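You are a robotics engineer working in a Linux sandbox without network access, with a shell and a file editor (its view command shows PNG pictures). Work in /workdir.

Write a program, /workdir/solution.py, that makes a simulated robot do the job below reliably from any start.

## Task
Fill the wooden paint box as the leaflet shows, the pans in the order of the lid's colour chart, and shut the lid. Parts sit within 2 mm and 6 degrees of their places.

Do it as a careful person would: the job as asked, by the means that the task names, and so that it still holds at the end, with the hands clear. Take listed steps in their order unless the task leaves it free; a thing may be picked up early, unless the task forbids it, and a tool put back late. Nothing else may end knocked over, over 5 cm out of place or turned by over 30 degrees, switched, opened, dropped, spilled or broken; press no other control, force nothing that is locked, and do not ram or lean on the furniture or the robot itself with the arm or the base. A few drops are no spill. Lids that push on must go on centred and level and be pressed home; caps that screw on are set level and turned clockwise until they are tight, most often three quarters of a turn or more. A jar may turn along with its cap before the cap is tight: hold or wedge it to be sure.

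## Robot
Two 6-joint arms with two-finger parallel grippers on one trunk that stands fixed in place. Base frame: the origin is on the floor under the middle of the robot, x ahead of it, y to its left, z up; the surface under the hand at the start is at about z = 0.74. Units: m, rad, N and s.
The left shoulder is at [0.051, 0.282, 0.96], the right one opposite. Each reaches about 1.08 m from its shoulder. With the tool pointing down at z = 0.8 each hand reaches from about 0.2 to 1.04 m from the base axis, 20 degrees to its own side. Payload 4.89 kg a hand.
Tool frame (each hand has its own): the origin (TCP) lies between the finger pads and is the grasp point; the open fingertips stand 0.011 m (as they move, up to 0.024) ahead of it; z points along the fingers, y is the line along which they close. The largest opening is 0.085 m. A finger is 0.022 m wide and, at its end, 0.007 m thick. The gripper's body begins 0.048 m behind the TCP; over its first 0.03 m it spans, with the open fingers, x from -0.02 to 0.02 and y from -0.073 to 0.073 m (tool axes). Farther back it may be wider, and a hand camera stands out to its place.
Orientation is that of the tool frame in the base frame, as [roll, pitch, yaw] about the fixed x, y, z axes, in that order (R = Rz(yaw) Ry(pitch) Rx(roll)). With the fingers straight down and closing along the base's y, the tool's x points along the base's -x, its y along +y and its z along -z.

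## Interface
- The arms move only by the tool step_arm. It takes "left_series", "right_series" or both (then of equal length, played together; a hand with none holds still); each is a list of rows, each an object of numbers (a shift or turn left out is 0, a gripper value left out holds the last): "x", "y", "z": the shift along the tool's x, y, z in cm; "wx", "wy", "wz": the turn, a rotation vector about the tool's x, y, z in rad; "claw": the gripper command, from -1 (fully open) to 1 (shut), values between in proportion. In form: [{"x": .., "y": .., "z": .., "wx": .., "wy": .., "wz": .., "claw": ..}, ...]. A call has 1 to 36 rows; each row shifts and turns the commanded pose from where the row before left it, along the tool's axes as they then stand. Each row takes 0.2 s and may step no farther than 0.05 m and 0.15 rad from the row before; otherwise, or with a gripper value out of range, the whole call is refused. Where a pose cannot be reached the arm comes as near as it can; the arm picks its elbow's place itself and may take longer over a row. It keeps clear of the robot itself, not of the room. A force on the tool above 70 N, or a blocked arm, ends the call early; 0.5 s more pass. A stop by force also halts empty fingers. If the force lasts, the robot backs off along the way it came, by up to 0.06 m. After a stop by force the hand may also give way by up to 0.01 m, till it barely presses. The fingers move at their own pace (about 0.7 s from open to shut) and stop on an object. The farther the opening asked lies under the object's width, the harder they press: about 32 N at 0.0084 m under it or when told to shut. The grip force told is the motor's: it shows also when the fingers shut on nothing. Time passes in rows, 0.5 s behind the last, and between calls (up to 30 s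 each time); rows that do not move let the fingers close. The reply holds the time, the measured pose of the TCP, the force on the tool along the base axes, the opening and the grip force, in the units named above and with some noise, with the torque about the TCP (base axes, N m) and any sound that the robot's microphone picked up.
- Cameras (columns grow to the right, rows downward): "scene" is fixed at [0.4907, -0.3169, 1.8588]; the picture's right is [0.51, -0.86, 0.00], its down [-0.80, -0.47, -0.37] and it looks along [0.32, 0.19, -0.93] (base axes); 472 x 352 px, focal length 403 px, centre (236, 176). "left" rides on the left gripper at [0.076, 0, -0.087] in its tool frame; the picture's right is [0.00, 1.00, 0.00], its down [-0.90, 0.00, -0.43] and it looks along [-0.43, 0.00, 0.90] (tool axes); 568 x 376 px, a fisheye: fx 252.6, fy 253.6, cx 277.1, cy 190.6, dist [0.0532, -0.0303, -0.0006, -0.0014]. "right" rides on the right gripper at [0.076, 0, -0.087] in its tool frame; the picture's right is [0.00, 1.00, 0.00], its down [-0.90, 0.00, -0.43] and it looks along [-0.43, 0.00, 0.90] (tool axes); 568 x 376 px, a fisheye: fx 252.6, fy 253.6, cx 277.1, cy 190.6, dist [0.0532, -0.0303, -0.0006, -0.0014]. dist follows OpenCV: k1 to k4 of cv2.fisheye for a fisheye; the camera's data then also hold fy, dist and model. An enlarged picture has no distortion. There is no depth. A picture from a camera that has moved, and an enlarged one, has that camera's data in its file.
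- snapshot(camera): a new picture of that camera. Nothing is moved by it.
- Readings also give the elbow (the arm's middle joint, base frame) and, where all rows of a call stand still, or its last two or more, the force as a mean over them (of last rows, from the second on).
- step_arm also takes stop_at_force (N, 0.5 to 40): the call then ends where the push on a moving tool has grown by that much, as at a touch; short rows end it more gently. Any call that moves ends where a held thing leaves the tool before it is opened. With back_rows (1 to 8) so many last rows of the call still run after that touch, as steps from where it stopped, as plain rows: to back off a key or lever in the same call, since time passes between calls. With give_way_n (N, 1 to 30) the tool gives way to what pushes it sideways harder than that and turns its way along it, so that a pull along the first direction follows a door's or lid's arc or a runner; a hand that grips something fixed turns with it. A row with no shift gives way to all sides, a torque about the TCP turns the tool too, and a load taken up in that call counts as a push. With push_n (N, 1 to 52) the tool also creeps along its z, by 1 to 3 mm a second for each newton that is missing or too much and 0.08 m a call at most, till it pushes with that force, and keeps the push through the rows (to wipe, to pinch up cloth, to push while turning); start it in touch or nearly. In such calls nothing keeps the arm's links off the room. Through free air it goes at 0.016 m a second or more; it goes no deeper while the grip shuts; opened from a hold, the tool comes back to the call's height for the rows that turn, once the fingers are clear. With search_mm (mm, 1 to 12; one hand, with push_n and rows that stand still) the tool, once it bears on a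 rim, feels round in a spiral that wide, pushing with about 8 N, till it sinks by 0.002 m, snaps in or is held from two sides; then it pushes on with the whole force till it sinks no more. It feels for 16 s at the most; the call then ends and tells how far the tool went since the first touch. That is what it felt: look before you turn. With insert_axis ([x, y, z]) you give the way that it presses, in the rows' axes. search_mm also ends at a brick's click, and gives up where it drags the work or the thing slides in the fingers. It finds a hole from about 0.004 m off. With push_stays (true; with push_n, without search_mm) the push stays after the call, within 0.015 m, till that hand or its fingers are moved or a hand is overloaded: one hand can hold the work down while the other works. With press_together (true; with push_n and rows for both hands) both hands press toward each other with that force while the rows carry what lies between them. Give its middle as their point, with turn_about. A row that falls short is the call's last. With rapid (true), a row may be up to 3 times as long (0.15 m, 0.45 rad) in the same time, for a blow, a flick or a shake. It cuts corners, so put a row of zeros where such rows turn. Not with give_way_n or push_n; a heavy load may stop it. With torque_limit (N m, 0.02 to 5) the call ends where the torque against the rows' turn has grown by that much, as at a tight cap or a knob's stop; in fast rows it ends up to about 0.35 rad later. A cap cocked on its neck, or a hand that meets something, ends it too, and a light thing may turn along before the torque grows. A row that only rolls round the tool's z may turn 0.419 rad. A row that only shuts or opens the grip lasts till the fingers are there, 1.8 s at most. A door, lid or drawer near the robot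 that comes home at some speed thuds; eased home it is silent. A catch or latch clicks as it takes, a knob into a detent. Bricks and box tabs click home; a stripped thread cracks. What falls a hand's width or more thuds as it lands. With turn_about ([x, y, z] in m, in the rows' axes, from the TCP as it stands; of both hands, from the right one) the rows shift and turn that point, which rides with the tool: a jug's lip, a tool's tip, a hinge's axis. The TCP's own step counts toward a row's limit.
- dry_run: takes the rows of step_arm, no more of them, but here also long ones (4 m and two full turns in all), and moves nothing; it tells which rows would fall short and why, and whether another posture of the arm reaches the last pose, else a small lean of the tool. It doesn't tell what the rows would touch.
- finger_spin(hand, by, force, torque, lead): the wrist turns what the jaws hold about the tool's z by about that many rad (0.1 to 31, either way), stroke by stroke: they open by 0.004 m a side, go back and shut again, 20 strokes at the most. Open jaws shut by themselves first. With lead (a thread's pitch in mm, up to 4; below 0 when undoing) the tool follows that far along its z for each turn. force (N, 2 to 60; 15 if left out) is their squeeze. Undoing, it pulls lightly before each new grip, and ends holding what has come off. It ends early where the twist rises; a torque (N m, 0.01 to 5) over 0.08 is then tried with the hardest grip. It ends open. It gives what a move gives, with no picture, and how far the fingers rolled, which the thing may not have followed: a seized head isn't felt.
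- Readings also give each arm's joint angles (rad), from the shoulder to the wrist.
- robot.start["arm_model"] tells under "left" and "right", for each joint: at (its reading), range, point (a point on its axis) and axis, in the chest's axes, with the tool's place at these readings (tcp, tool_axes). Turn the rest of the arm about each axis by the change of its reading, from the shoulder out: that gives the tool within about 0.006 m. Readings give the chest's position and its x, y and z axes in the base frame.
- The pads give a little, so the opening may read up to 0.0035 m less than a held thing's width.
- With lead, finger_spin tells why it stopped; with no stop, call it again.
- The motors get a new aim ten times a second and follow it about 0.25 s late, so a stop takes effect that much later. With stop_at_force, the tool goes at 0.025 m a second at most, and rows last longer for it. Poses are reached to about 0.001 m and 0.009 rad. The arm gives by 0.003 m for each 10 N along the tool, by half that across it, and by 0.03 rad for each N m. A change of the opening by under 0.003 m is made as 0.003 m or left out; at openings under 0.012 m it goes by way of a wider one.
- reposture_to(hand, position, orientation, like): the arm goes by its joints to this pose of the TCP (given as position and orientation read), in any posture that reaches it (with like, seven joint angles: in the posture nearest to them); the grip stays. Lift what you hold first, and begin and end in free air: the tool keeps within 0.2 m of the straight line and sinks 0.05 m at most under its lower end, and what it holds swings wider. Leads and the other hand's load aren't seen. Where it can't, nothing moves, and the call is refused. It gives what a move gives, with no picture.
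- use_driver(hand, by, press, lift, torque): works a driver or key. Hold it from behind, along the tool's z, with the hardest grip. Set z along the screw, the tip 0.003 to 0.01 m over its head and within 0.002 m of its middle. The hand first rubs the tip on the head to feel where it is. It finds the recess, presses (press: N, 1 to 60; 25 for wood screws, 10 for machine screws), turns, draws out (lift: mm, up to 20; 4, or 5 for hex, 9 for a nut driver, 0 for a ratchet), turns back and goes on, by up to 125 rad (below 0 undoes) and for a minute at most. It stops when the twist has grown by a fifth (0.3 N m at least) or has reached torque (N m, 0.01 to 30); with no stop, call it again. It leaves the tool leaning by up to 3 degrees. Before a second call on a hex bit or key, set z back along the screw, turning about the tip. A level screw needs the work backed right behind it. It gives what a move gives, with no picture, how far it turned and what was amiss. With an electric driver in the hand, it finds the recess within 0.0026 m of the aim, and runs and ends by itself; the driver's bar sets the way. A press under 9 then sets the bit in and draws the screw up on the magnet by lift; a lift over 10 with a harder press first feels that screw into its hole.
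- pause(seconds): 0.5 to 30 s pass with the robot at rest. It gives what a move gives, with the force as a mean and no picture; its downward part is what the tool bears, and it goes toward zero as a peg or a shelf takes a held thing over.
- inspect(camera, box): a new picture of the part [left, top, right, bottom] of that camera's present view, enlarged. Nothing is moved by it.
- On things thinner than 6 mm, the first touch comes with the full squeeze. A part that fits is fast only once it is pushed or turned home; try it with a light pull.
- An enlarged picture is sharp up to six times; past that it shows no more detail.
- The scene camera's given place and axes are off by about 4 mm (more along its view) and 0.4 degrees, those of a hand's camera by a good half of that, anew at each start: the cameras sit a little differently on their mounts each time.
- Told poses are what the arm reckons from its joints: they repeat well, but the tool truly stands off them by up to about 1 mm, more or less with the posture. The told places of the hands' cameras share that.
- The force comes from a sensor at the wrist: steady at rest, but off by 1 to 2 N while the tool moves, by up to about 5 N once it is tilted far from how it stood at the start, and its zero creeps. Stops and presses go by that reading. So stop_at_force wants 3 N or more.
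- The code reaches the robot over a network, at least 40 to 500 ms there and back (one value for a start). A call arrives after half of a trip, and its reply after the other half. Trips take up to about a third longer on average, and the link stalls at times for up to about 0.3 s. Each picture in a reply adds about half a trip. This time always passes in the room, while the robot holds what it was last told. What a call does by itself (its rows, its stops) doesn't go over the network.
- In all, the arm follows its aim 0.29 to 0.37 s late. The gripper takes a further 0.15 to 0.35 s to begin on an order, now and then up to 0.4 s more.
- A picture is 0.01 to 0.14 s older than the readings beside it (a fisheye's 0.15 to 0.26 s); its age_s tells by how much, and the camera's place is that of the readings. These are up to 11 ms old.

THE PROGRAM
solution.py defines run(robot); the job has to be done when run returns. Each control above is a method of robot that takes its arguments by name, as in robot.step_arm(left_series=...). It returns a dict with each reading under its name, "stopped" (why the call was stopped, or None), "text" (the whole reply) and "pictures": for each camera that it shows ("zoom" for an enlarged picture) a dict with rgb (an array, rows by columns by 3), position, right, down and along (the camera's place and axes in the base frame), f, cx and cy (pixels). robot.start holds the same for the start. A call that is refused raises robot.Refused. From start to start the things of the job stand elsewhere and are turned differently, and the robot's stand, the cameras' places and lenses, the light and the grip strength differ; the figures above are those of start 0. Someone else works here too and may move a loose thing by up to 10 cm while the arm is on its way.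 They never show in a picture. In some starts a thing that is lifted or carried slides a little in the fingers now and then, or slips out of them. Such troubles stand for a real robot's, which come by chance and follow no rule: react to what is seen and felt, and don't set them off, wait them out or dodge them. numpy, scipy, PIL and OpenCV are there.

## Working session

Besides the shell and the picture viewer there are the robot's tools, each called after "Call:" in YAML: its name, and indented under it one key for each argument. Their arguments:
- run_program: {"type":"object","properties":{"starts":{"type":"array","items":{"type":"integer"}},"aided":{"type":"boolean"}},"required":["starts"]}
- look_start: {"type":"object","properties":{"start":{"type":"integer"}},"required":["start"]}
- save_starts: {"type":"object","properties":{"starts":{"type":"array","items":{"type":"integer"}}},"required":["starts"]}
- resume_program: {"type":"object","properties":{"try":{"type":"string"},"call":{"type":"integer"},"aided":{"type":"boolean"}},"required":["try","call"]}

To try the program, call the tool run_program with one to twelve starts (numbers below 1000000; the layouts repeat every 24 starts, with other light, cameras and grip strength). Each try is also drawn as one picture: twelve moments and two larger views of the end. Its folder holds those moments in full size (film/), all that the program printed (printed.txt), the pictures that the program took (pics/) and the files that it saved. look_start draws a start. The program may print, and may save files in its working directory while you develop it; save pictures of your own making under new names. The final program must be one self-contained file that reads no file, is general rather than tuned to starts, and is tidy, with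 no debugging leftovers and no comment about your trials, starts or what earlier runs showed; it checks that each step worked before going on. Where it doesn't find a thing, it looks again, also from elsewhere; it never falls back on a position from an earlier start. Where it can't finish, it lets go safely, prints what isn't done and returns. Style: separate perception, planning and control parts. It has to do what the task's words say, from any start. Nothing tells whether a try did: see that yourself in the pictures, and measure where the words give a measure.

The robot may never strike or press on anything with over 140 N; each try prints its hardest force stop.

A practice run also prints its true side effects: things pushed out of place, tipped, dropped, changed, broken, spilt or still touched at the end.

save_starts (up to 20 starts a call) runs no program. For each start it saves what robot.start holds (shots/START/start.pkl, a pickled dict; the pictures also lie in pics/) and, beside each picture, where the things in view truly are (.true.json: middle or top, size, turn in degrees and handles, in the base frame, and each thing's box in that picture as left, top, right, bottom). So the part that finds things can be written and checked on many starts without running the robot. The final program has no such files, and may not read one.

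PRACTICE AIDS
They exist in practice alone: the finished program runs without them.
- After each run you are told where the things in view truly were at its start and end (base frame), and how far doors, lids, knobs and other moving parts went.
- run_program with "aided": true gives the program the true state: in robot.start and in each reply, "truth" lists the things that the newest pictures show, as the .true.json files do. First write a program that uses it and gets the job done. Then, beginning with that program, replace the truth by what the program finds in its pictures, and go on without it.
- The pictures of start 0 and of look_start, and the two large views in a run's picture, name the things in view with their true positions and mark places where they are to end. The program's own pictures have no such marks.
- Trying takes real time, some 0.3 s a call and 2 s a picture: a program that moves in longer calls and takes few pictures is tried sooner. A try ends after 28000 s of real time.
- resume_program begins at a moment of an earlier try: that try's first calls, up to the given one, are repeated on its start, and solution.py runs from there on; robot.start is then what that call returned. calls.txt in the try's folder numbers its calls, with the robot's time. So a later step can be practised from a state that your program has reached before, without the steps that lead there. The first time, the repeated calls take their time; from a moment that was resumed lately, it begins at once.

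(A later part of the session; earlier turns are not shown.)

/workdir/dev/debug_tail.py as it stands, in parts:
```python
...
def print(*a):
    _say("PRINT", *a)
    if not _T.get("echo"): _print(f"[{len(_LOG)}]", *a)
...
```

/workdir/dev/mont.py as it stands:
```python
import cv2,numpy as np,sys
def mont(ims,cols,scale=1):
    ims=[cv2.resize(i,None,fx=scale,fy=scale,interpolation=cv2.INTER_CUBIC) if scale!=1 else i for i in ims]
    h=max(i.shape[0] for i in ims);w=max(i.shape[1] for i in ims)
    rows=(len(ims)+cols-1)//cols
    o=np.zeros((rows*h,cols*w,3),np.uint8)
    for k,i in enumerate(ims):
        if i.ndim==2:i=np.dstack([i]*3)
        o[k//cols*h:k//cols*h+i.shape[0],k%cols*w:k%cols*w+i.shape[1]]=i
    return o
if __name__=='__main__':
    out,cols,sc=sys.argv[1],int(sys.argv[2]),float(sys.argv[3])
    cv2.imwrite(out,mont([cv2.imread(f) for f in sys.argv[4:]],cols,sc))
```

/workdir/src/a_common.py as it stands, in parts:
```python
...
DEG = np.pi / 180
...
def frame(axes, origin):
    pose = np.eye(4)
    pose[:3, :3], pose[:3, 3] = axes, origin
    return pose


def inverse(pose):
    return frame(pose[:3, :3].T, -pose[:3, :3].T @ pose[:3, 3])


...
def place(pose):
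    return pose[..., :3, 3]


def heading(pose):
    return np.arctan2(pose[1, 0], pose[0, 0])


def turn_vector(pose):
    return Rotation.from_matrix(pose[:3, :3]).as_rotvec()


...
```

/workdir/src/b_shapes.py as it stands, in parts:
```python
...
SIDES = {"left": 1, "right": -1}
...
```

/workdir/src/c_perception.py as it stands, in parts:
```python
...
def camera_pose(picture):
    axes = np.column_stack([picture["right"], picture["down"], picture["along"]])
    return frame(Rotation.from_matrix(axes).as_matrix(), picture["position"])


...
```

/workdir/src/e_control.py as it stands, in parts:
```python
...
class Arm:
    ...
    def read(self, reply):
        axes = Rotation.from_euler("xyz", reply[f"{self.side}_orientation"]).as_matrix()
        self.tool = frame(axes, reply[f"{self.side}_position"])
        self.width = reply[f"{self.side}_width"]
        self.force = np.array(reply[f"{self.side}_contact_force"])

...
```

Call:
run_program:
  starts: [5]

```text
start 5: the program ran to its end; ended at 1891 s after 569 calls; force stops 0; side effects: none; picture: runs/009_start5/film.png
truly, at the start (base frame, m): wooden paint box middle [0.772, 0.032, 0.751], turned -92.0 degrees; large green pan middle [0.804, 0.349, 0.748], turned 61.0 degrees; large red pan middle [0.756, 0.19, 0.748], turned -24.0 degrees; large blue pan middle [0.794, 0.281, 0.748], turned 36.0 degrees; large yellow pan middle [0.842, 0.201, 0.748], turned 47.0 degrees; large black pan middle [0.551, 0.34, 0.748], turned 31.0 degrees; large pink pan middle [0.702, 0.246, 0.748], turned -103.0 degrees; large brown pan middle [0.614, 0.043, 0.748], turned 53.0 degrees; large teal pan middle [0.656, -0.345, 0.748], turned 177.0 degrees; large orange pan middle [0.692,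 -0.156, 0.748], turned 109.0 degrees; large purple pan middle [0.778, -0.131, 0.748], turned -2.0 degrees; steel water cup middle [0.751, -0.218, 0.751], turned -80.0 degrees; white wax block middle [0.71, 0.397, 0.747], turned 148.0 degrees; travel brush middle [0.924, -0.138, 0.747], turned 151.0 degrees; paint box lid middle [0.917, 0.026, 0.824], turned to 125.0 degrees (shut 0.0, open 125.0)
truly, at the end (base frame, m): wooden paint box middle [0.772, 0.031, 0.751], turned -92.0 degrees; large green pan middle [0.804, 0.349, 0.748], turned 61.0 degrees; large red pan middle [0.821, 0.059, 0.763], turned -92.0 degrees; large blue pan middle [0.794, 0.281, 0.748], turned 36.0 degrees; large yellow pan middle [0.823, 0.122, 0.763], turned -92.0 degrees; large black pan middle [0.551, 0.34, 0.748], turned 31.0 degrees; large pink pan middle [0.717, 0.0, 0.77], turned 116.0 degrees; large brown pan middle [0.614, 0.043, 0.748], turned 53.0 degrees; large teal pan middle [0.656, -0.345, 0.748], turned 177.0 degrees; large orange pan middle [0.822, 0.09, 0.763], turned 88.0 degrees; large purple pan middle [0.778, -0.131, 0.748], turned -2.0 degrees; steel water cup middle [0.751, -0.218, 0.751], turned -80.0 degrees; white wax block middle [0.71, 0.397, 0.747], turned 148.0 degrees; travel brush middle [0.924, -0.138, 0.747], turned 151.0 degrees
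truly, parts that move: paint box lid turns from 0 (shut) to 125 (open) degrees: 125 at the start, 82.7 to 125 on the way, 125 at the end
[49] Trying again: the yellow pan doesn't go into its well.
[86] Trying again: the orange pan doesn't go into its well.
[110] Trying again: the orange pan doesn't go into its well.
[147] Trying again: the red pan doesn't go into its well.
[184] Trying again: the pink pan doesn't go into its well.
[186] Trying again: the left arm was stopped: stopped in row 8 (left hand): the held thing left the tool; the commanded pose is now the measured one.
[251] Trying again: the lid doesn't give way.
[263] Trying again: the pink pan doesn't show.
[337] Trying again: the pink pan doesn't show.
[414] Trying again: the pink pan doesn't show.
[494] Trying again: the pink pan doesn't show.
[569] Trying again: the pink pan doesn't show.
[569] Giving up: a step failed time and again.
[570] Not done: the pink pan isn't in its place; the purple pan isn't in its place; the blue pan isn't in its place; the teal pan isn't in its place; the green pan isn't in its place; the brown pan isn't in its place; the black pan isn't in its place; the wax block isn't in its place; the water cup isn't in its place; the brush isn't in its place; the lid isn't shut.
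cpu 651s sim 1891s calls 570
```

```bash
cd /workdir; head -75 runs/009_start5/trace.txt | cut -c1-420
```

```text
[4 6s] calibrated_mount sup 1.00(0.1 -0.1 4.0 | 0.0 0.0 0.1)
[18 23s] calibrated_mount sup 1.00(-0.7 1.4 -2.2 | 0.0 0.0 0.1)
[30 37s] find_box 770.3,29.9,762.0@-92.1
[30 37s] read_chart usual
[30 37s] distinct pink pan 701.3,243.9,748.0@77.2 q356; water cup 748.6,-219.8,751.0@0.0 q355; teal pan 654.2,-344.6,748.0@-3.0 q352; brush 920.8,-137.2,747.0@-90.6 q342; blue pan 793.7,279.3,748.0@35.1 q316; orange pan 690.0,-156.6,748.0@108.7 q300; brown pan 613.6,41.5,748.0@53.3 q298; black pan 550.5,338.6,748.0@30.8 q291; green pan 803.5,348.6,748.0@60.5 q288; purple pan 776.3,-131.6,748.0@-2.1 q287; yellow pan 8
[32 71s] distinct yellow pan 841.8,200.2,748.0@47.2 q757
[32 71s] PICK yellow pan left tilt 5 w38 o50 
[38 84s] fit_held sup 1.00 (-0.4 0.0 -0.2 | -0.0 -0.5 -0.1)
[38 84s] fit_box sup 1.00 1.00 (-0.4 0.1 -1.1 | -0.1 0.0 0.0) 770.4,30.2,760.9@-92.1
[40 89s] STOP stopped in row 8 (left hand): the force on the tool changed by as much as was asked; the commanded pose now lies on the row's line, as far along as the tool got
[42 90s] fit_held sup 1.00 (-0.4 0.0 -0.3 | -0.0 -0.4 0.0)
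[42 90s] fit_box sup 1.00 1.00 (-0.0 -0.0 -1.2 | -0.1 0.0 -0.0) 770.4,30.2,760.8@-92.1
[44 94s] STOP stopped in row 8 (left hand): the force on the tool changed by as much as was asked; the commanded pose now lies on the row's line, as far along as the tool got
[46 96s] fit_held sup 1.00 (-0.4 0.0 -0.1 | -0.0 -0.6 0.0)
[46 96s] fit_box sup 1.00 1.00 (0.1 0.3 -1.0 | -0.1 0.0 0.0) 770.7,30.1,761.0@-92.1
[48 100s] STOP stopped in row 7 (left hand): the force on the tool changed by as much as was asked; the commanded pose now lies on the row's line, as far along as the tool got
[49 102s] PRINT Trying again: the yellow pan doesn't go into its well.
[52 110s] STOP stopped in row 14 (left hand): the force on the tool changed by as much as was asked; the commanded pose now lies on the row's line, as far along as the tool got
[52 110s] RELEASE off (0.0 0.7 -0.1 | 0.2 -0.0 0.0) w 38.1 F [-0.3  0.   0.5]
[56 114s] distinct yellow pan 632.3,116.2,748.0@147.7 q774
[56 114s] PICK yellow pan left tilt 0 w38 o50 
[62 125s] fit_held sup 1.00 (-0.1 0.1 -0.2 | 0.0 -0.9 -0.2)
[62 125s] fit_box sup 1.00 1.00 (-0.1 -0.1 -0.9 | -0.1 0.0 0.0) 770.6,30.2,761.1@-92.0
[64 129s] RELEASE off (-0.1 0.8 -0.2 | -0.1 0.9 -0.1) w 38.1 F [2.2 1.1 2.6]
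[67 132s] fit_box sup 0.97 0.97 (-0.0 -0.3 -1.1 | -0.1 0.0 0.0) 770.3,30.2,760.9@-92.0
[67 132s] sits_well yellow pan True sup 1.00 (0.4 -0.3 0.0 | 0.0 -0.0 -0.0)
[69 136s] distinct orange pan 690.3,-157.2,748.0@108.7 q776
[69 136s] PICK orange pan left tilt 0 w38 o50 
[75 146s] fit_held sup 1.00 (0.0 -0.0 -0.1 | -0.0 0.8 -0.3)
[75 146s] fit_box sup 0.89 0.89 (0.4 0.1 -0.9 | 0.0 0.1 -0.0) 770.4,29.9,761.1@-92.0
[77 151s] STOP stopped in row 8 (left hand): the force on the tool changed by as much as was asked; the commanded pose now lies on the row's line, as far along as the tool got
[79 152s] fit_held sup 0.99 (0.0 -0.0 -0.1 | 0.0 0.9 -0.3)
[79 152s] fit_box sup 0.90 0.90 (-0.2 0.2 -0.7 | 0.0 0.1 -0.0) 770.6,30.1,761.3@-92.1
[81 156s] STOP stopped in row 7 (left hand): the force on the tool changed by as much as was asked; the commanded pose now lies on the row's line, as far along as the tool got
[83 158s] fit_held sup 1.00 (0.0 -0.0 -0.0 | 0.0 1.0 -0.2)
[83 158s] fit_box sup 0.93 0.93 (0.2 -0.2 -1.1 | 0.0 0.1 0.0) 770.4,29.9,760.9@-92.1
[85 162s] STOP stopped in row 7 (left hand): the force on the tool changed by as much as was asked; the commanded pose now lies on the row's line, as far along as the tool got
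[86 164s] PRINT Trying again: the orange pan doesn't go into its well.
[89 172s] STOP stopped in row 13 (left hand): the force on the tool changed by as much as was asked; the commanded pose now lies on the row's line, as far along as the tool got
[89 172s] RELEASE off (-0.2 -0.6 0.1 | -0.1 0.0 -0.3) w 38.1 F [-0.3  0.2  0.8]
[93 177s] distinct orange pan 632.1,115.2,748.0@148.1 q775
[93 177s] PICK orange pan left tilt 0 w38 o50 
[99 188s] fit_held sup 1.00 (-0.2 -0.1 -0.1 | 0.0 1.0 0.3)
[99 188s] fit_box sup 0.89 0.89 (-0.1 0.1 -1.2 | 0.0 0.1 0.0) 770.6,30.0,760.8@-92.0
[101 192s] STOP stopped in row 8 (left hand): the force on the tool changed by as much as was asked; the commanded pose now lies on the row's line, as far along as the tool got
[103 194s] fit_held sup 1.00 (-0.2 -0.0 -0.1 | 0.0 1.0 0.3)
[103 194s] fit_box sup 0.91 0.91 (0.0 0.0 -0.8 | 0.0 0.1 0.0) 770.6,29.9,761.2@-92.0
[105 198s] STOP stopped in row 7 (left hand): the force on the tool changed by as much as was asked; the commanded pose now lies on the row's line, as far along as the tool got
[107 199s] fit_held sup 1.00 (-0.2 -0.1 -0.1 | 0.0 1.0 0.3)
[107 199s] fit_box sup 0.91 0.91 (-0.1 -0.1 -0.9 | 0.0 0.1 -0.0) 770.5,30.0,761.1@-92.0
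[109 203s] STOP stopped in row 7 (left hand): the force on the tool changed by as much as was asked; the commanded pose now lies on the row's line, as far along as the tool got
[110 205s] PRINT Trying again: the orange pan doesn't go into its well.
[113 213s] STOP stopped in row 13 (left hand): the force on the tool changed by as much as was asked; the commanded pose now lies on the row's line, as far along as the tool got
[113 213s] RELEASE off (-0.6 0.2 -0.2 | -0.1 0.2 0.3) w 38.1 F [ 0.4 -0.1  0.8]
[117 218s] distinct orange pan 633.2,115.4,748.0@147.6 q774
[117 218s] PICK orange pan left tilt 0 w38 o50 
[123 228s] fit_held sup 1.00 (-0.5 -0.1 -0.1 | -0.0 1.1 0.0)
[123 228s] fit_box sup 0.88 0.88 (0.1 0.1 -1.1 | 0.0 0.1 -0.0) 770.6,29.9,760.9@-92.1
[125 233s] STOP stopped in row 8 (left hand): the force on the tool changed by as much as was asked; the commanded pose now lies on the row's line, as far along as the tool got
[125 233s] RELEASE off (0.6 1.0 -0.3 | 0.2 1.2 0.1) w 38.1 F [-0.2 -0.1  0.3]
[128 236s] fit_box sup 0.90 0.90 (-0.1 -0.3 -1.1 | -0.0 0.1 0.0) 770.2,29.9,760.9@-92.0
[128 236s] sits_well orange pan True sup 1.00 (0.4 -0.3 0.0 | -0.0 -0.0 0.0)
[130 240s] distinct red pan 755.4,188.4,748.0@156.1 q774
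[130 240s] PICK red pan left tilt 15 w38 o50 
[136 252s] fit_held sup 0.80 (-0.9 -0.1 -0.3 | 0.0 1.3 -0.2)
[136 252s] fit_box sup 0.91 0.91 (0.3 0.2 -0.7 | 0.0 0.2 -0.0) 770.4,29.6,761.3@-92.1
[138 256s] STOP stopped in row 7 (left hand): the force on the tool changed by as much as was asked; the commanded pose now lies on the row's line, as far along as the tool got
[140 258s] fit_held sup 0.80 (-1.0 -0.1 -0.4 | -0.0 1.3 -0.1)
[140 258s] fit_box sup 0.91 0.91 (-0.0 0.1 -0.7 | 0.0 0.2 -0.0) 770.5,29.7,761.3@-92.1
[142 262s] STOP stopped in row 7 (left hand): the force on the tool changed by as much as was asked; the commanded pose now lies on the row's line, as far along as the tool got
[144 264s] fit_held sup 0.80 (-1.0 -0.1 -0.3 | 0.0 1.4 -0.1)
[144 264s] fit_box sup 0.91 0.91 (-0.0 -0.1 -0.9 | 0.0 0.2 -0.0) 770.4,29.7,761.1@-92.1
[146 268s] STOP stopped in row 7 (left hand): the force on the tool changed by as much as was asked; the commanded pose now lies on the row's line, as far along as the tool got
[147 270s] PRINT Trying again: the red pan doesn't go into its well.
[150 278s] STOP stopped in row 13 (left hand): the force on the tool changed by as much as was asked; the commanded pose now lies on the row's line, as far along as the tool got
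```

```bash
cd /workdir; cat > dev/calls.py <<'E'
import pickle,sys,numpy as np
from scipy.spatial.transform import Rotation
np.set_printoptions(precision=1,suppress=True,linewidth=200)
L=pickle.load(open(sys.argv[1]+'/log.pkl','rb'));a,b=int(sys.argv[2]),int(sys.argv[3]);last=L[0][2]
def pose(r,h):
    T=np.eye(4);T[:3,:3]=Rotation.from_euler('xyz',r[h+'_orientation']).as_matrix();T[:3,3]=r[h+'_position'];return T
for i,(n,k,r) in enumerate(L):
    if a<=i+1<=b:
        if n=='step_arm':
            h='left' if 'left_series' in k else 'right';T=pose(last,h)
            for row in k[h+'_series']:
                S=np.eye(4);S[:3,3]=[row.get(c,0)/100 for c in 'xyz'];S[:3,:3]=Rotation.from_rotvec([row.get('w'+c,0) for c in 'xyz']).as_matrix();T=T@S
            M=pose(r,h)
            print(i+1,r['t'],h[0],len(k[h+'_series']),{x:y for x,y in k.items() if 'series' not in x},'at',M[:3,3]*1000,'err',(M[:3,3]-T[:3,3])*1000,np.degrees(Rotation.from_matrix(M[:3,:3]@T[:3,:3].T).as_rotvec()),'F',r[h+'_contact_force'],'w',r[h+'_width'],r[h+'_grasp_force'],(r['stopped'] or '')[11:18])
        else: print(i+1,n)
    if n=='step_arm': last=r
E
python3 dev/calls.py runs/009_start5 31 66;python3 dev/calls.py runs/009_start5 74 81; grep -n -A25 "^\[184" runs/009_start5/trace.txt | cut -c1-250 | head -8; grep -A3 LEAD_LID runs/009_start5/trace.txt | cut -c1-150 | head -16
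```

```text
31 71.0 l 17 {} at [843.5 202.9 816. ] err [-0.6  0.2 -0.5] [-0.1  0.2 -0.1] F [0.0, 0.6, -0.1] w 0.0504 0.1 
32 inspect
33 73.1 l 5 {} at [844.4 202.3 791.5] err [0.6 0.4 0.2] [0.1 0.1 0.2] F [0.1, 0.3, 0.6] w 0.0504 0.1 
34 75.2 l 7 {'stop_at_force': 5} at [843.  201.5 771.3] err [ 0.1  0.2 -0.1] [-0.1  0.1 -0.2] F [0.0, 0.2, 0.4] w 0.0504 0.1 
35 76.7 l 1 {} at [843.  201.5 771.5] err [0.  0.  0.2] [0. 0. 0.] F [0.0, 0.4, 1.1] w 0.0381 39.8 
36 78.8 l 7 {} at [845.2 203.5 814.6] err [-0.  -0.4 -0.7] [ 0.4 -0.2  0.2] F [0.2, 0.7, 0.1] w 0.0381 39.9 
37 84.5 l 25 {} at [820.1 118.1 817.2] err [-1.5 -0.4  0.8] [-0.3 -0.1 -0. ] F [-0.6, 0.0, 0.1] w 0.0381 39.7 
38 inspect
39 86.5 l 5 {} at [823.4 119.3 796.8] err [0.5 0.5 0.4] [-0.1 -0.  -0.2] F [-0.1, -0.8, 0.1] w 0.0381 39.9 
40 88.6 l 10 {'stop_at_force': 5} at [822.5 118.2 791.1] err [ 0.9 -0.   6. ] [ 0.1 -0.1 -0.1] F [0.3, 0.1, 1.2] w 0.0381 40.5 row 8 (
41 90.3 l 5 {} at [818.2 117.6 817.1] err [-0.7  0.  -0.3] [ 0.4  0.3 -0. ] F [0.0, -0.1, 0.1] w 0.0381 39.7 
42 inspect
43 92.2 l 5 {} at [823.7 118.4 797.2] err [ 0.5 -0.5  0.6] [-0.3 -0.3 -0. ] F [-0.5, -0.4, 0.2] w 0.0381 39.5 
44 94.4 l 10 {'stop_at_force': 5} at [822.3 118.1 791.5] err [ 0.7 -0.2  6.5] [-0.3  0.3  0. ] F [0.9, -0.1, 0.7] w 0.0381 39.7 row 8 (
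45 96.1 l 5 {} at [815.2 117.3 817.1] err [-1.5  0.2  0. ] [ 0.4 -0.2 -0. ] F [0.2, -0.3, -0.1] w 0.0381 40.3 
46 inspect
47 98.2 l 6 {} at [823.5 118.5 796.4] err [ 0.2 -0.3 -0.2] [-0.1  0.2  0. ] F [0.2, -0.6, 0.4] w 0.0381 39.9 
48 100.2 l 9 {'stop_at_force': 5} at [822.3 117.8 791.5] err [ 0.4 -0.3  6.4] [ 0.  0. -0.] F [-0.2, 0.0, 0.9] w 0.0381 39.8 row 7 (
49 101.8 l 5 {} at [813.7 116.5 816.5] err [-0.2 -0.1 -0.6] [ 0.1 -0.1 -0. ] F [0.4, -0.2, -0.3] w 0.0381 39.4 
50 102.8 l 1 {} at [813.7 116.5 816.5] err [0. 0. 0.] [ 0.1 -0.1 -0. ] F [0.4, -0.1, -0.4] w 0.0381 39.8 
51 106.2 l 12 {} at [634.5 114.5 801.7] err [ 0.2 -0.7  0.3] [-0.3  0.2 -0. ] F [0.4, 0.0, -0.1] w 0.0381 40.1 
52 109.6 l 14 {'stop_at_force': 4} at [634.7 115.8 771.5] err [0.4 0.6 0.6] [-0.2  0.1 -0. ] F [-0.3, 0.0, 0.5] w 0.0381 39.7 row 14 
53 110.9 l 1 {} at [634.6 115.8 771.5] err [-0.1  0.   0. ] [0. 0. 0.] F [-0.5, 0.0, 0.8] w 0.0468 0.1 
54 112.6 l 5 {} at [634.3 115.9 801.1] err [-0.3  0.1 -0.4] [0. 0. 0.] F [0.1, 0.0, 0.1] w 0.0468 0.1 
55 114.3 l 4 {} at [633.3 116.1 816.5] err [0.3 0.1 0.5] [-0.   0.1 -0. ] F [0.1, 0.0, 0.5] w 0.0496 0.0 
56 inspect
57 116.5 l 5 {} at [632.6 116.7 790.8] err [-0.  -0.  -0.2] [-0.1  0.2  0. ] F [0.0, -0.3, 0.6] w 0.0496 0.1 
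58 118.7 l 7 {'stop_at_force': 5} at [632.6 115.9 770.9] err [ 0.3 -0.3 -0.1] [-0.   0.1  0. ] F [-0.2, 0.4, 0.5] w 0.0496 0.0 
59 120.0 l 1 {} at [632.6 115.9 771.2] err [0.  0.  0.3] [0. 0. 0.] F [-0.2, -0.1, 0.8] w 0.0381 40.6 
60 122.1 l 7 {} at [632.2 115.9 814.9] err [-0.1 -0.3 -0.1] [ 0.1 -0.4  0.1] F [0.2, -0.4, 0.2] w 0.0381 39.8 
61 125.0 l 11 {} at [821.9 120.4 815.3] err [-0.1  0.1 -0.7] [-0.4  0.   0.1] F [0.1, -0.1, 0.3] w 0.0381 40.1 
62 inspect
63 126.9 l 5 {} at [823.4 120.5 796.2] err [0.  0.1 0.2] [ 0.3  0.  -0.1] F [-0.1, 0.2, 0.4] w 0.0381 39.6 
64 129.4 l 9 {'stop_at_force': 5} at [822.7 120.3 786.2] err [0.9 0.3 1.4] [-0.1 -0.2 -0.1] F [2.2, 1.1, 2.6] w 0.0381 40.1 
65 130.7 l 1 {} at [821.3 120.1 785.1] err [-1.4 -0.2 -1.1] [0.  0.1 0. ] F [-0.5, 0.1, 0.6] w 0.0468 0.0 
66 132.4 l 5 {} at [821.6 120.2 815.2] err [0.3 0.1 0.1] [-0.  -0.1 -0. ] F [-0.1, 0.1, 0.1] w 0.0468 0.2 
74 146.5 l 10 {} at [818.7  90.2 815.6] err [-1.8  0.7 -0.4] [ 0.2 -0.2  0.2] F [0.0, 0.0, 0.2] w 0.0381 39.6 
75 inspect
76 148.5 l 5 {} at [822.1  89.2 796.7] err [ 0.3 -0.1  0.7] [-0.1  0.1 -0. ] F [0.3, -0.1, 0.1] w 0.0381 39.7 
77 150.7 l 10 {'stop_at_force': 5} at [821.   88.8 790.9] err [0.5 0.1 6.1] [-0.  -0.1  0.1] F [0.5, 0.1, 1.1] w 0.0381 40.3 row 8 (
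78 152.3 l 5 {} at [817.5  89.4 816.2] err [ 0.  -0.2  0.2] [ 0.1 -0.1 -0. ] F [0.0, 0.1, 0.0] w 0.0381 39.2 
79 inspect
80 154.6 l 6 {} at [821.3  89.3 796.8] err [-0.7  0.1  0.4] [-0.2  0.1  0. ] F [-0.1, -0.3, 0.5] w 0.0381 39.5 
81 156.5 l 9 {'stop_at_force': 5} at [821.1  88.8 790.9] err [ 0.4 -0.1  5.9] [-0.1 -0.   0.1] F [0.9, 0.7, 0.9] w 0.0381 39.5 row 7 (
95:[184 339s] PRINT Trying again: the pink pan doesn't go into its well.
96-[186 342s] STOP stopped in row 8 (left hand): the held thing left the tool; the commanded pose is now the measured one
97-[186 342s] PRINT Trying again: the left arm was stopped: stopped in row 8 (left hand): the held thing left the tool; the commanded pose is now the measured one.
98-[187 343s] SEARCH pink pan
99-[189 345s] distinct brown pan 612.5,42.4,748.0@52.5 q426; purple pan 774.4,-132.0,748.0@-2.2 q224
100-[191 355s] distinct brown pan 613.5,42.2,748.0@52.1 q403; teal pan 655.0,-346.3,748.0@176.2 q330; purple pan 775.6,-132.8,748.0@-3.1 q320
101-[193 364s] distinct brown pan 612.6,41.4,748.0@52.3 q324
102-[196 377s] distinct water cup 751.3,-218.5,751.0@0.0 q494; teal pan 656.2,-346.0,748.0@-3.2 q493; purple pan 777.9,-131.8,748.0@-1.9 q468
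[246 569s] LEAD_LID 125 -> 82
[249 589s] STOP stopped in row 24 (left hand): the force on the tool changed by as much as was asked; the commanded pose now lies on the row's line, a
[251 592s] lid_angle 90.1965692610795 sup 0.75 0.74 max 1.00
[251 592s] PRINT Trying again: the lid doesn't give way.
--
[251 592s] LEAD_LID 90 -> 125
[256 606s] lid_angle 125.93526030745566 sup 0.84 0.45 max 0.97
[256 606s] LEAD_LID 126 -> 82
[261 621s] lid_angle 37.46788075042014 sup 0.75 0.75 max 0.88
[263 625s] distinct 
[263 625s] PRINT Trying again: the pink pan doesn't show.
--
[267 643s] LEAD_LID 37 -> 125
[273 670s] lid_angle 125.8189309760273 sup 0.76 0.48 max 0.98
[275 673s] distinct purple pan 775.0,-131.0,748.0@-2.1 q495; brush 919.8,-135.9,747.0@-91.0 q377; water cup 748.8,-217.0,751.0@-0.0 q368; brown pan 61
[277 680s] distinct water cup 717.4,-198.5,751.0@0.0 q247
```

```bash
cd /workdir; python3 - <<'E'
import pickle
for f in 'a_common b_shapes c_perception'.split(): exec(open(f'/workdir/src/{f}.py').read())
np.set_printoptions(precision=2,suppress=True,linewidth=200)
for i in (5,7,0,1,2):
    S=pickle.load(open(f'shots/{i}/start.pkl','rb'))
    for h in SIDES:
        m=S['arm_model'][h];R=Rotation.from_euler('xyz',S[h+'_orientation']).as_matrix()
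        A=Rotation.from_matrix(np.transpose(m['tool_axes'])).as_matrix()
        M=inverse(frame(A,S[h+'_position']))@camera_pose(S['pictures'][h])
        print(i,h,(np.add(m['tcp'],S['chest position'])-S[h+'_position'])*1000,Rotation.from_matrix(R.T@A).as_rotvec()/DEG,place(M)*1000,turn_vector(M)/DEG,S['chest position'])
L=pickle.load(open('runs/009_start5/log.pkl','rb'));Ms=[]
for n,k,r in L:
    if n=='step_arm': last=r
    elif n!='start' and k['camera']=='left':
        M=inverse(frame(Rotation.from_euler('xyz',last['left_orientation']).as_matrix(),last['left_position']))@camera_pose(list(r['pictures'].values())[0]);Ms.append(np.r_[place(M)*1000,turn_vector(M)/DEG])
print(np.mean(Ms,0),np.std(Ms,0),np.array(Ms[:3]))
S=L[0][2];m=S['arm_model']['left'];print(m['tcp'],S['left_position'],m['tool_axes'],S['left_orientation'],S['chest position'])
E
cat /tmp/a.txt | grep '!'; wc -l /tmp/a.txt;  python3 dev/calls.py runs/009_start5 247 261
```

```text
5 left [ 0.1 -0.3  0.1] [0.08 0.03 0.03] [ 76.25   0.16 -87.05] [-19.91 -19.89  88.36] [-0.0, -0.0, 0.9601]
5 right [-0.2 -0.2  0. ] [-0.06 -0.06 -0.05] [ 75.49   0.39 -85.52] [-19.92 -19.85  88.33] [-0.0, -0.0, 0.9601]
7 left [-0.1  0.1 -0.1] [-0.05 -0.    0.02] [ 76.4   -0.19 -87.  ] [-19.95 -20.03  88.49] [0.0, 0.0001, 0.9599]
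7 right [0.2 0.1 0.1] [-0.03 -0.02  0.03] [ 75.57   0.53 -85.82] [-19.96 -20.03  88.48] [0.0, 0.0001, 0.9599]
0 left [0.1 0.2 0.1] [-0.01 -0.02  0.01] [ 75.37   0.39 -86.92] [-20.07 -19.97  88.35] [-0.0, 0.0001, 0.9602]
0 right [-0.1  0.   0. ] [ 0.02 -0.01  0.05] [ 75.42  -0.53 -85.27] [-20.09 -19.95  88.34] [-0.0, 0.0001, 0.9602]
1 left [0. 0. 0.] [ 0.04 -0.01  0.01] [ 76.49   0.11 -87.01] [-19.96 -19.99  88.39] [0.0, -0.0, 0.96]
1 right [-0.1  0.1 -0.2] [-0.03 -0.02  0.03] [ 75.37   0.58 -85.13] [-19.95 -19.99  88.4 ] [0.0, -0.0, 0.96]
2 left [ 0.2 -0.1  0.2] [ 0.01 -0.01 -0.01] [ 75.38  -0.28 -87.21] [-19.98 -19.94  88.36] [0.0001, -0.0, 0.96]
2 right [ 0.1 -0.1 -0. ] [ 0.04  0.03 -0.03] [ 75.95  -0.41 -85.85] [-19.99 -19.93  88.38] [0.0001, -0.0, 0.96]
[ 75.81  -0.24 -87.   -19.93 -20.02  88.34] [0.44 0.43 0.2  0.09 0.09 0.04] [[ 76.2    0.62 -86.9  -19.84 -19.93  88.36]
 [ 76.2    0.62 -86.9  -19.82 -19.93  88.36]
 [ 76.45   0.4  -87.   -19.88 -19.86  88.41]]
[0.6359, 0.4944, 0.0759] [0.6358, 0.4947, 1.0359] [[-1.0, 0.0009, 0.0006], [0.0009, 1.0, -0.0008], [-0.0006, -0.0008, -1.0]] [3.141, 0.0, -3.142] [-0.0, -0.0, 0.9601]
1 LID82r20n21 LID125r20n21 yellR0 oranR0 !!red pan pinkR0 purpR0 blueR0 tealR0 greeR0 browR0 blacR0 wax R0 wateR10 brusR0 LID0r20n51 18
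23 /tmp/a.txt
247 580.4 l 16 {} at [930.2  68.9 936.1] err [-0.2 -0.5  0.9] [-0.3 -0.1 -0. ] F [0.0, -0.2, 1.0] w 0.0543 0.1 
248 582.1 l 5 {} at [934.1  69.  922.4] err [0.1 0.3 0.4] [0.1 0.3 0. ] F [-0.2, -0.2, 1.3] w 0.0543 0.0 
249 589.2 l 24 {'stop_at_force': 10} at [837.5  72.2 947.2] err [ 1.2 -0.2  4.8] [-0.1 -1.4  0.1] F [0.1, 0.5, 4.5] w 0.0291 0.4 row 24 
250 591.5 l 8 {} at [821.5  72.5 988.1] err [ 0.4 -0.3 -1. ] [ 0.   0.2 -0.1] F [-0.2, -0.2, 1.3] w 0.0288 0.1 
251 snapshot
252 595.3 l 4 {} at [845.   73.2 983.4] err [-0.6  0.6  0. ] [ 0.1 -0.  -0. ] F [-0.1, -0.6, 1.3] w 0.0319 0.1 
253 597.0 l 5 {} at [850.6  71.8 969.8] err [ 1.1 -0.1  0.6] [ 0.2 -0.1  0. ] F [-0.3, -0.4, 1.3] w 0.0319 0.1 
254 603.3 l 20 {'stop_at_force': 10} at [943.5  68.2 893.7] err [-0.7 -0.1 -0.1] [-0.4  0.1  0. ] F [-0.2, -0.6, 1.3] w 0.0543 0.0 
255 605.6 l 8 {} at [928.   68.6 935.8] err [-0.2 -0.5 -0.2] [0. 0. 0.] F [-0.1, -0.2, 0.9] w 0.0543 0.2 
256 snapshot
257 609.5 l 4 {} at [931.6  69.  933.6] err [-0.1  0.1 -0.3] [-0.1  0.1 -0.2] F [-0.4, -0.1, 1.4] w 0.0543 0.1 
258 611.2 l 5 {} at [935.8  68.4 919.8] err [ 0.2 -0.3  0.1] [-0.  -0.1 -0.1] F [-0.2, 0.2, 1.0] w 0.0543 0.0 
259 618.6 l 24 {'stop_at_force': 10} at [835.9  72.2 942.9] err [-0.4 -0.2  0.5] [ 0.2 -0.2  0. ] F [0.1, 0.1, 1.4] w 0.0305 0.0 
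260 621.0 l 8 {} at [821.1  72.1 984.4] err [ 0.7 -0.5 -0.7] [0. 0. 0.] F [0.2, 0.2, 0.8] w 0.0305 0.1 
261 snapshot
```

```bash
cd /workdir; P=runs/009_start5/pics; ls $P | grep png | sed -n '1,8p;50,80p' | tr '\n' ' '
```

```text
000_left.png 000_right.png 000_scene.png 004_zoom.png 005_left.png 007_left.png 009_left.png 012_left.png 228_right.png 232_left.png 235_right.png 238_right.png 240_right.png 243_right.png 247_left.png 249_left.png 253_right.png 256_left.png 259_right.png 263_left.png 266_right.png 270_left.png 273_right.png 276_left.png 279_left.png 282_right.png 285_left.png 291_left.png 296_left.png 302_left.png 304_left.png 306_left.png 308_left.png 315_left.png 317_left.png 319_left.png 322_left.png 324_left.png 327_right.png 
```

```bash
cd /workdir; python3 - <<'E'
import pickle
for f in 'a_common b_shapes c_perception'.split(): exec(open(f'/workdir/src/{f}.py').read())
np.set_printoptions(precision=2,suppress=True,linewidth=200)
L=pickle.load(open('runs/009_start5/log.pkl','rb'))
for h in SIDES:
  D=[];S=L[0][2];m=S['arm_model'][h];Rm=np.array(m['tool_axes'])@camera_pose(S['pictures'][h])[:3,:3]
  for i,(n,k,r) in enumerate(L):
    if n=='step_arm': last=r
    elif n!='start' and k['camera']==h:
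        C=camera_pose(list(r['pictures'].values())[0]);R=C[:3,:3]@Rm.T
        D.append((i+1,R,(place(C)-last[h+'_position'])*1000,last[h+'_width'],np.array(last[h+'_position'])))
  A=np.vstack([np.hstack([d[1],np.eye(3)[:,:2]]) for d in D]);y=np.concatenate([d[2] for d in D])
  x=np.linalg.lstsq(A,y,rcond=None)[0];print(h,x,(y-A@x).reshape(-1,3).std(0))
  for d in D[:22 if h=='left' else 0]: print(d[0],d[1].T@d[2],round(heading(d[1])/DEG),d[3],d[4])
E
python3 dev/mont.py view/m.png 2 1 runs/009_start5/pics/{291,296,302}_left.png runs/009_start5/pics/$(ls runs/009_start5/pics | grep png | sed -n 42p)
```

```text
left [ 75.51  -0.01 -87.08  -0.78   0.32] [0.16 0.15 0.18]
4 [ 76.23   0.48 -86.87] 180 0.0851 [0.58 0.32 0.99]
5 [ 76.24   0.47 -86.86] 180 0.0851 [0.58 0.32 0.99]
7 [ 76.51   0.35 -86.95] 180 0.0851 [0.76 0.32 0.99]
9 [ 76.18   0.23 -87.3 ] -180 0.0851 [0.88 0.32 0.99]
11 [ 76.04   0.67 -87.06] -180 0.0851 [0.88 0.06 0.99]
13 [ 76.17   0.09 -87.06] -180 0.0851 [0.76 0.06 0.99]
15 [ 76.2    0.26 -86.88] -180 0.0851 [0.58 0.06 0.99]
32 [ 75.7    0.72 -87.08] -133 0.0504 [0.84 0.2  0.82]
38 [ 75.79  -0.72 -87.15] 88 0.0381 [0.82 0.12 0.82]
42 [ 75.76  -1.04 -86.98] 88 0.0381 [0.82 0.12 0.82]
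46 [ 75.62  -0.84 -86.99] 88 0.0381 [0.82 0.12 0.82]
56 [ 76.33  -0.12 -86.97] 148 0.0496 [0.63 0.12 0.82]
62 [ 75.92  -1.04 -87.31] 88 0.0381 [0.82 0.12 0.82]
67 [ 75.92  -1.   -87.06] 88 0.0468 [0.82 0.12 0.82]
69 [ 76.11  -0.96 -87.4 ] 109 0.0496 [ 0.69 -0.16  0.81]
75 [ 75.69  -0.75 -87.34] 88 0.0381 [0.82 0.09 0.82]
79 [ 76.04  -0.83 -87.08] 88 0.0381 [0.82 0.09 0.82]
83 [ 75.64  -0.59 -87.16] 88 0.0381 [0.82 0.09 0.82]
93 [ 76.36  -0.18 -86.77] 148 0.0501 [0.63 0.12 0.82]
99 [ 75.81  -0.69 -86.81] 88 0.0381 [0.82 0.09 0.82]
103 [ 75.81  -0.5  -87.24] 88 0.0381 [0.82 0.09 0.82]
107 [ 75.77  -0.8  -87.09] 88 0.0381 [0.82 0.09 0.82]
right [ 75.14   0.   -85.74   0.13   0.39] [0.31 0.35 0.22]
```

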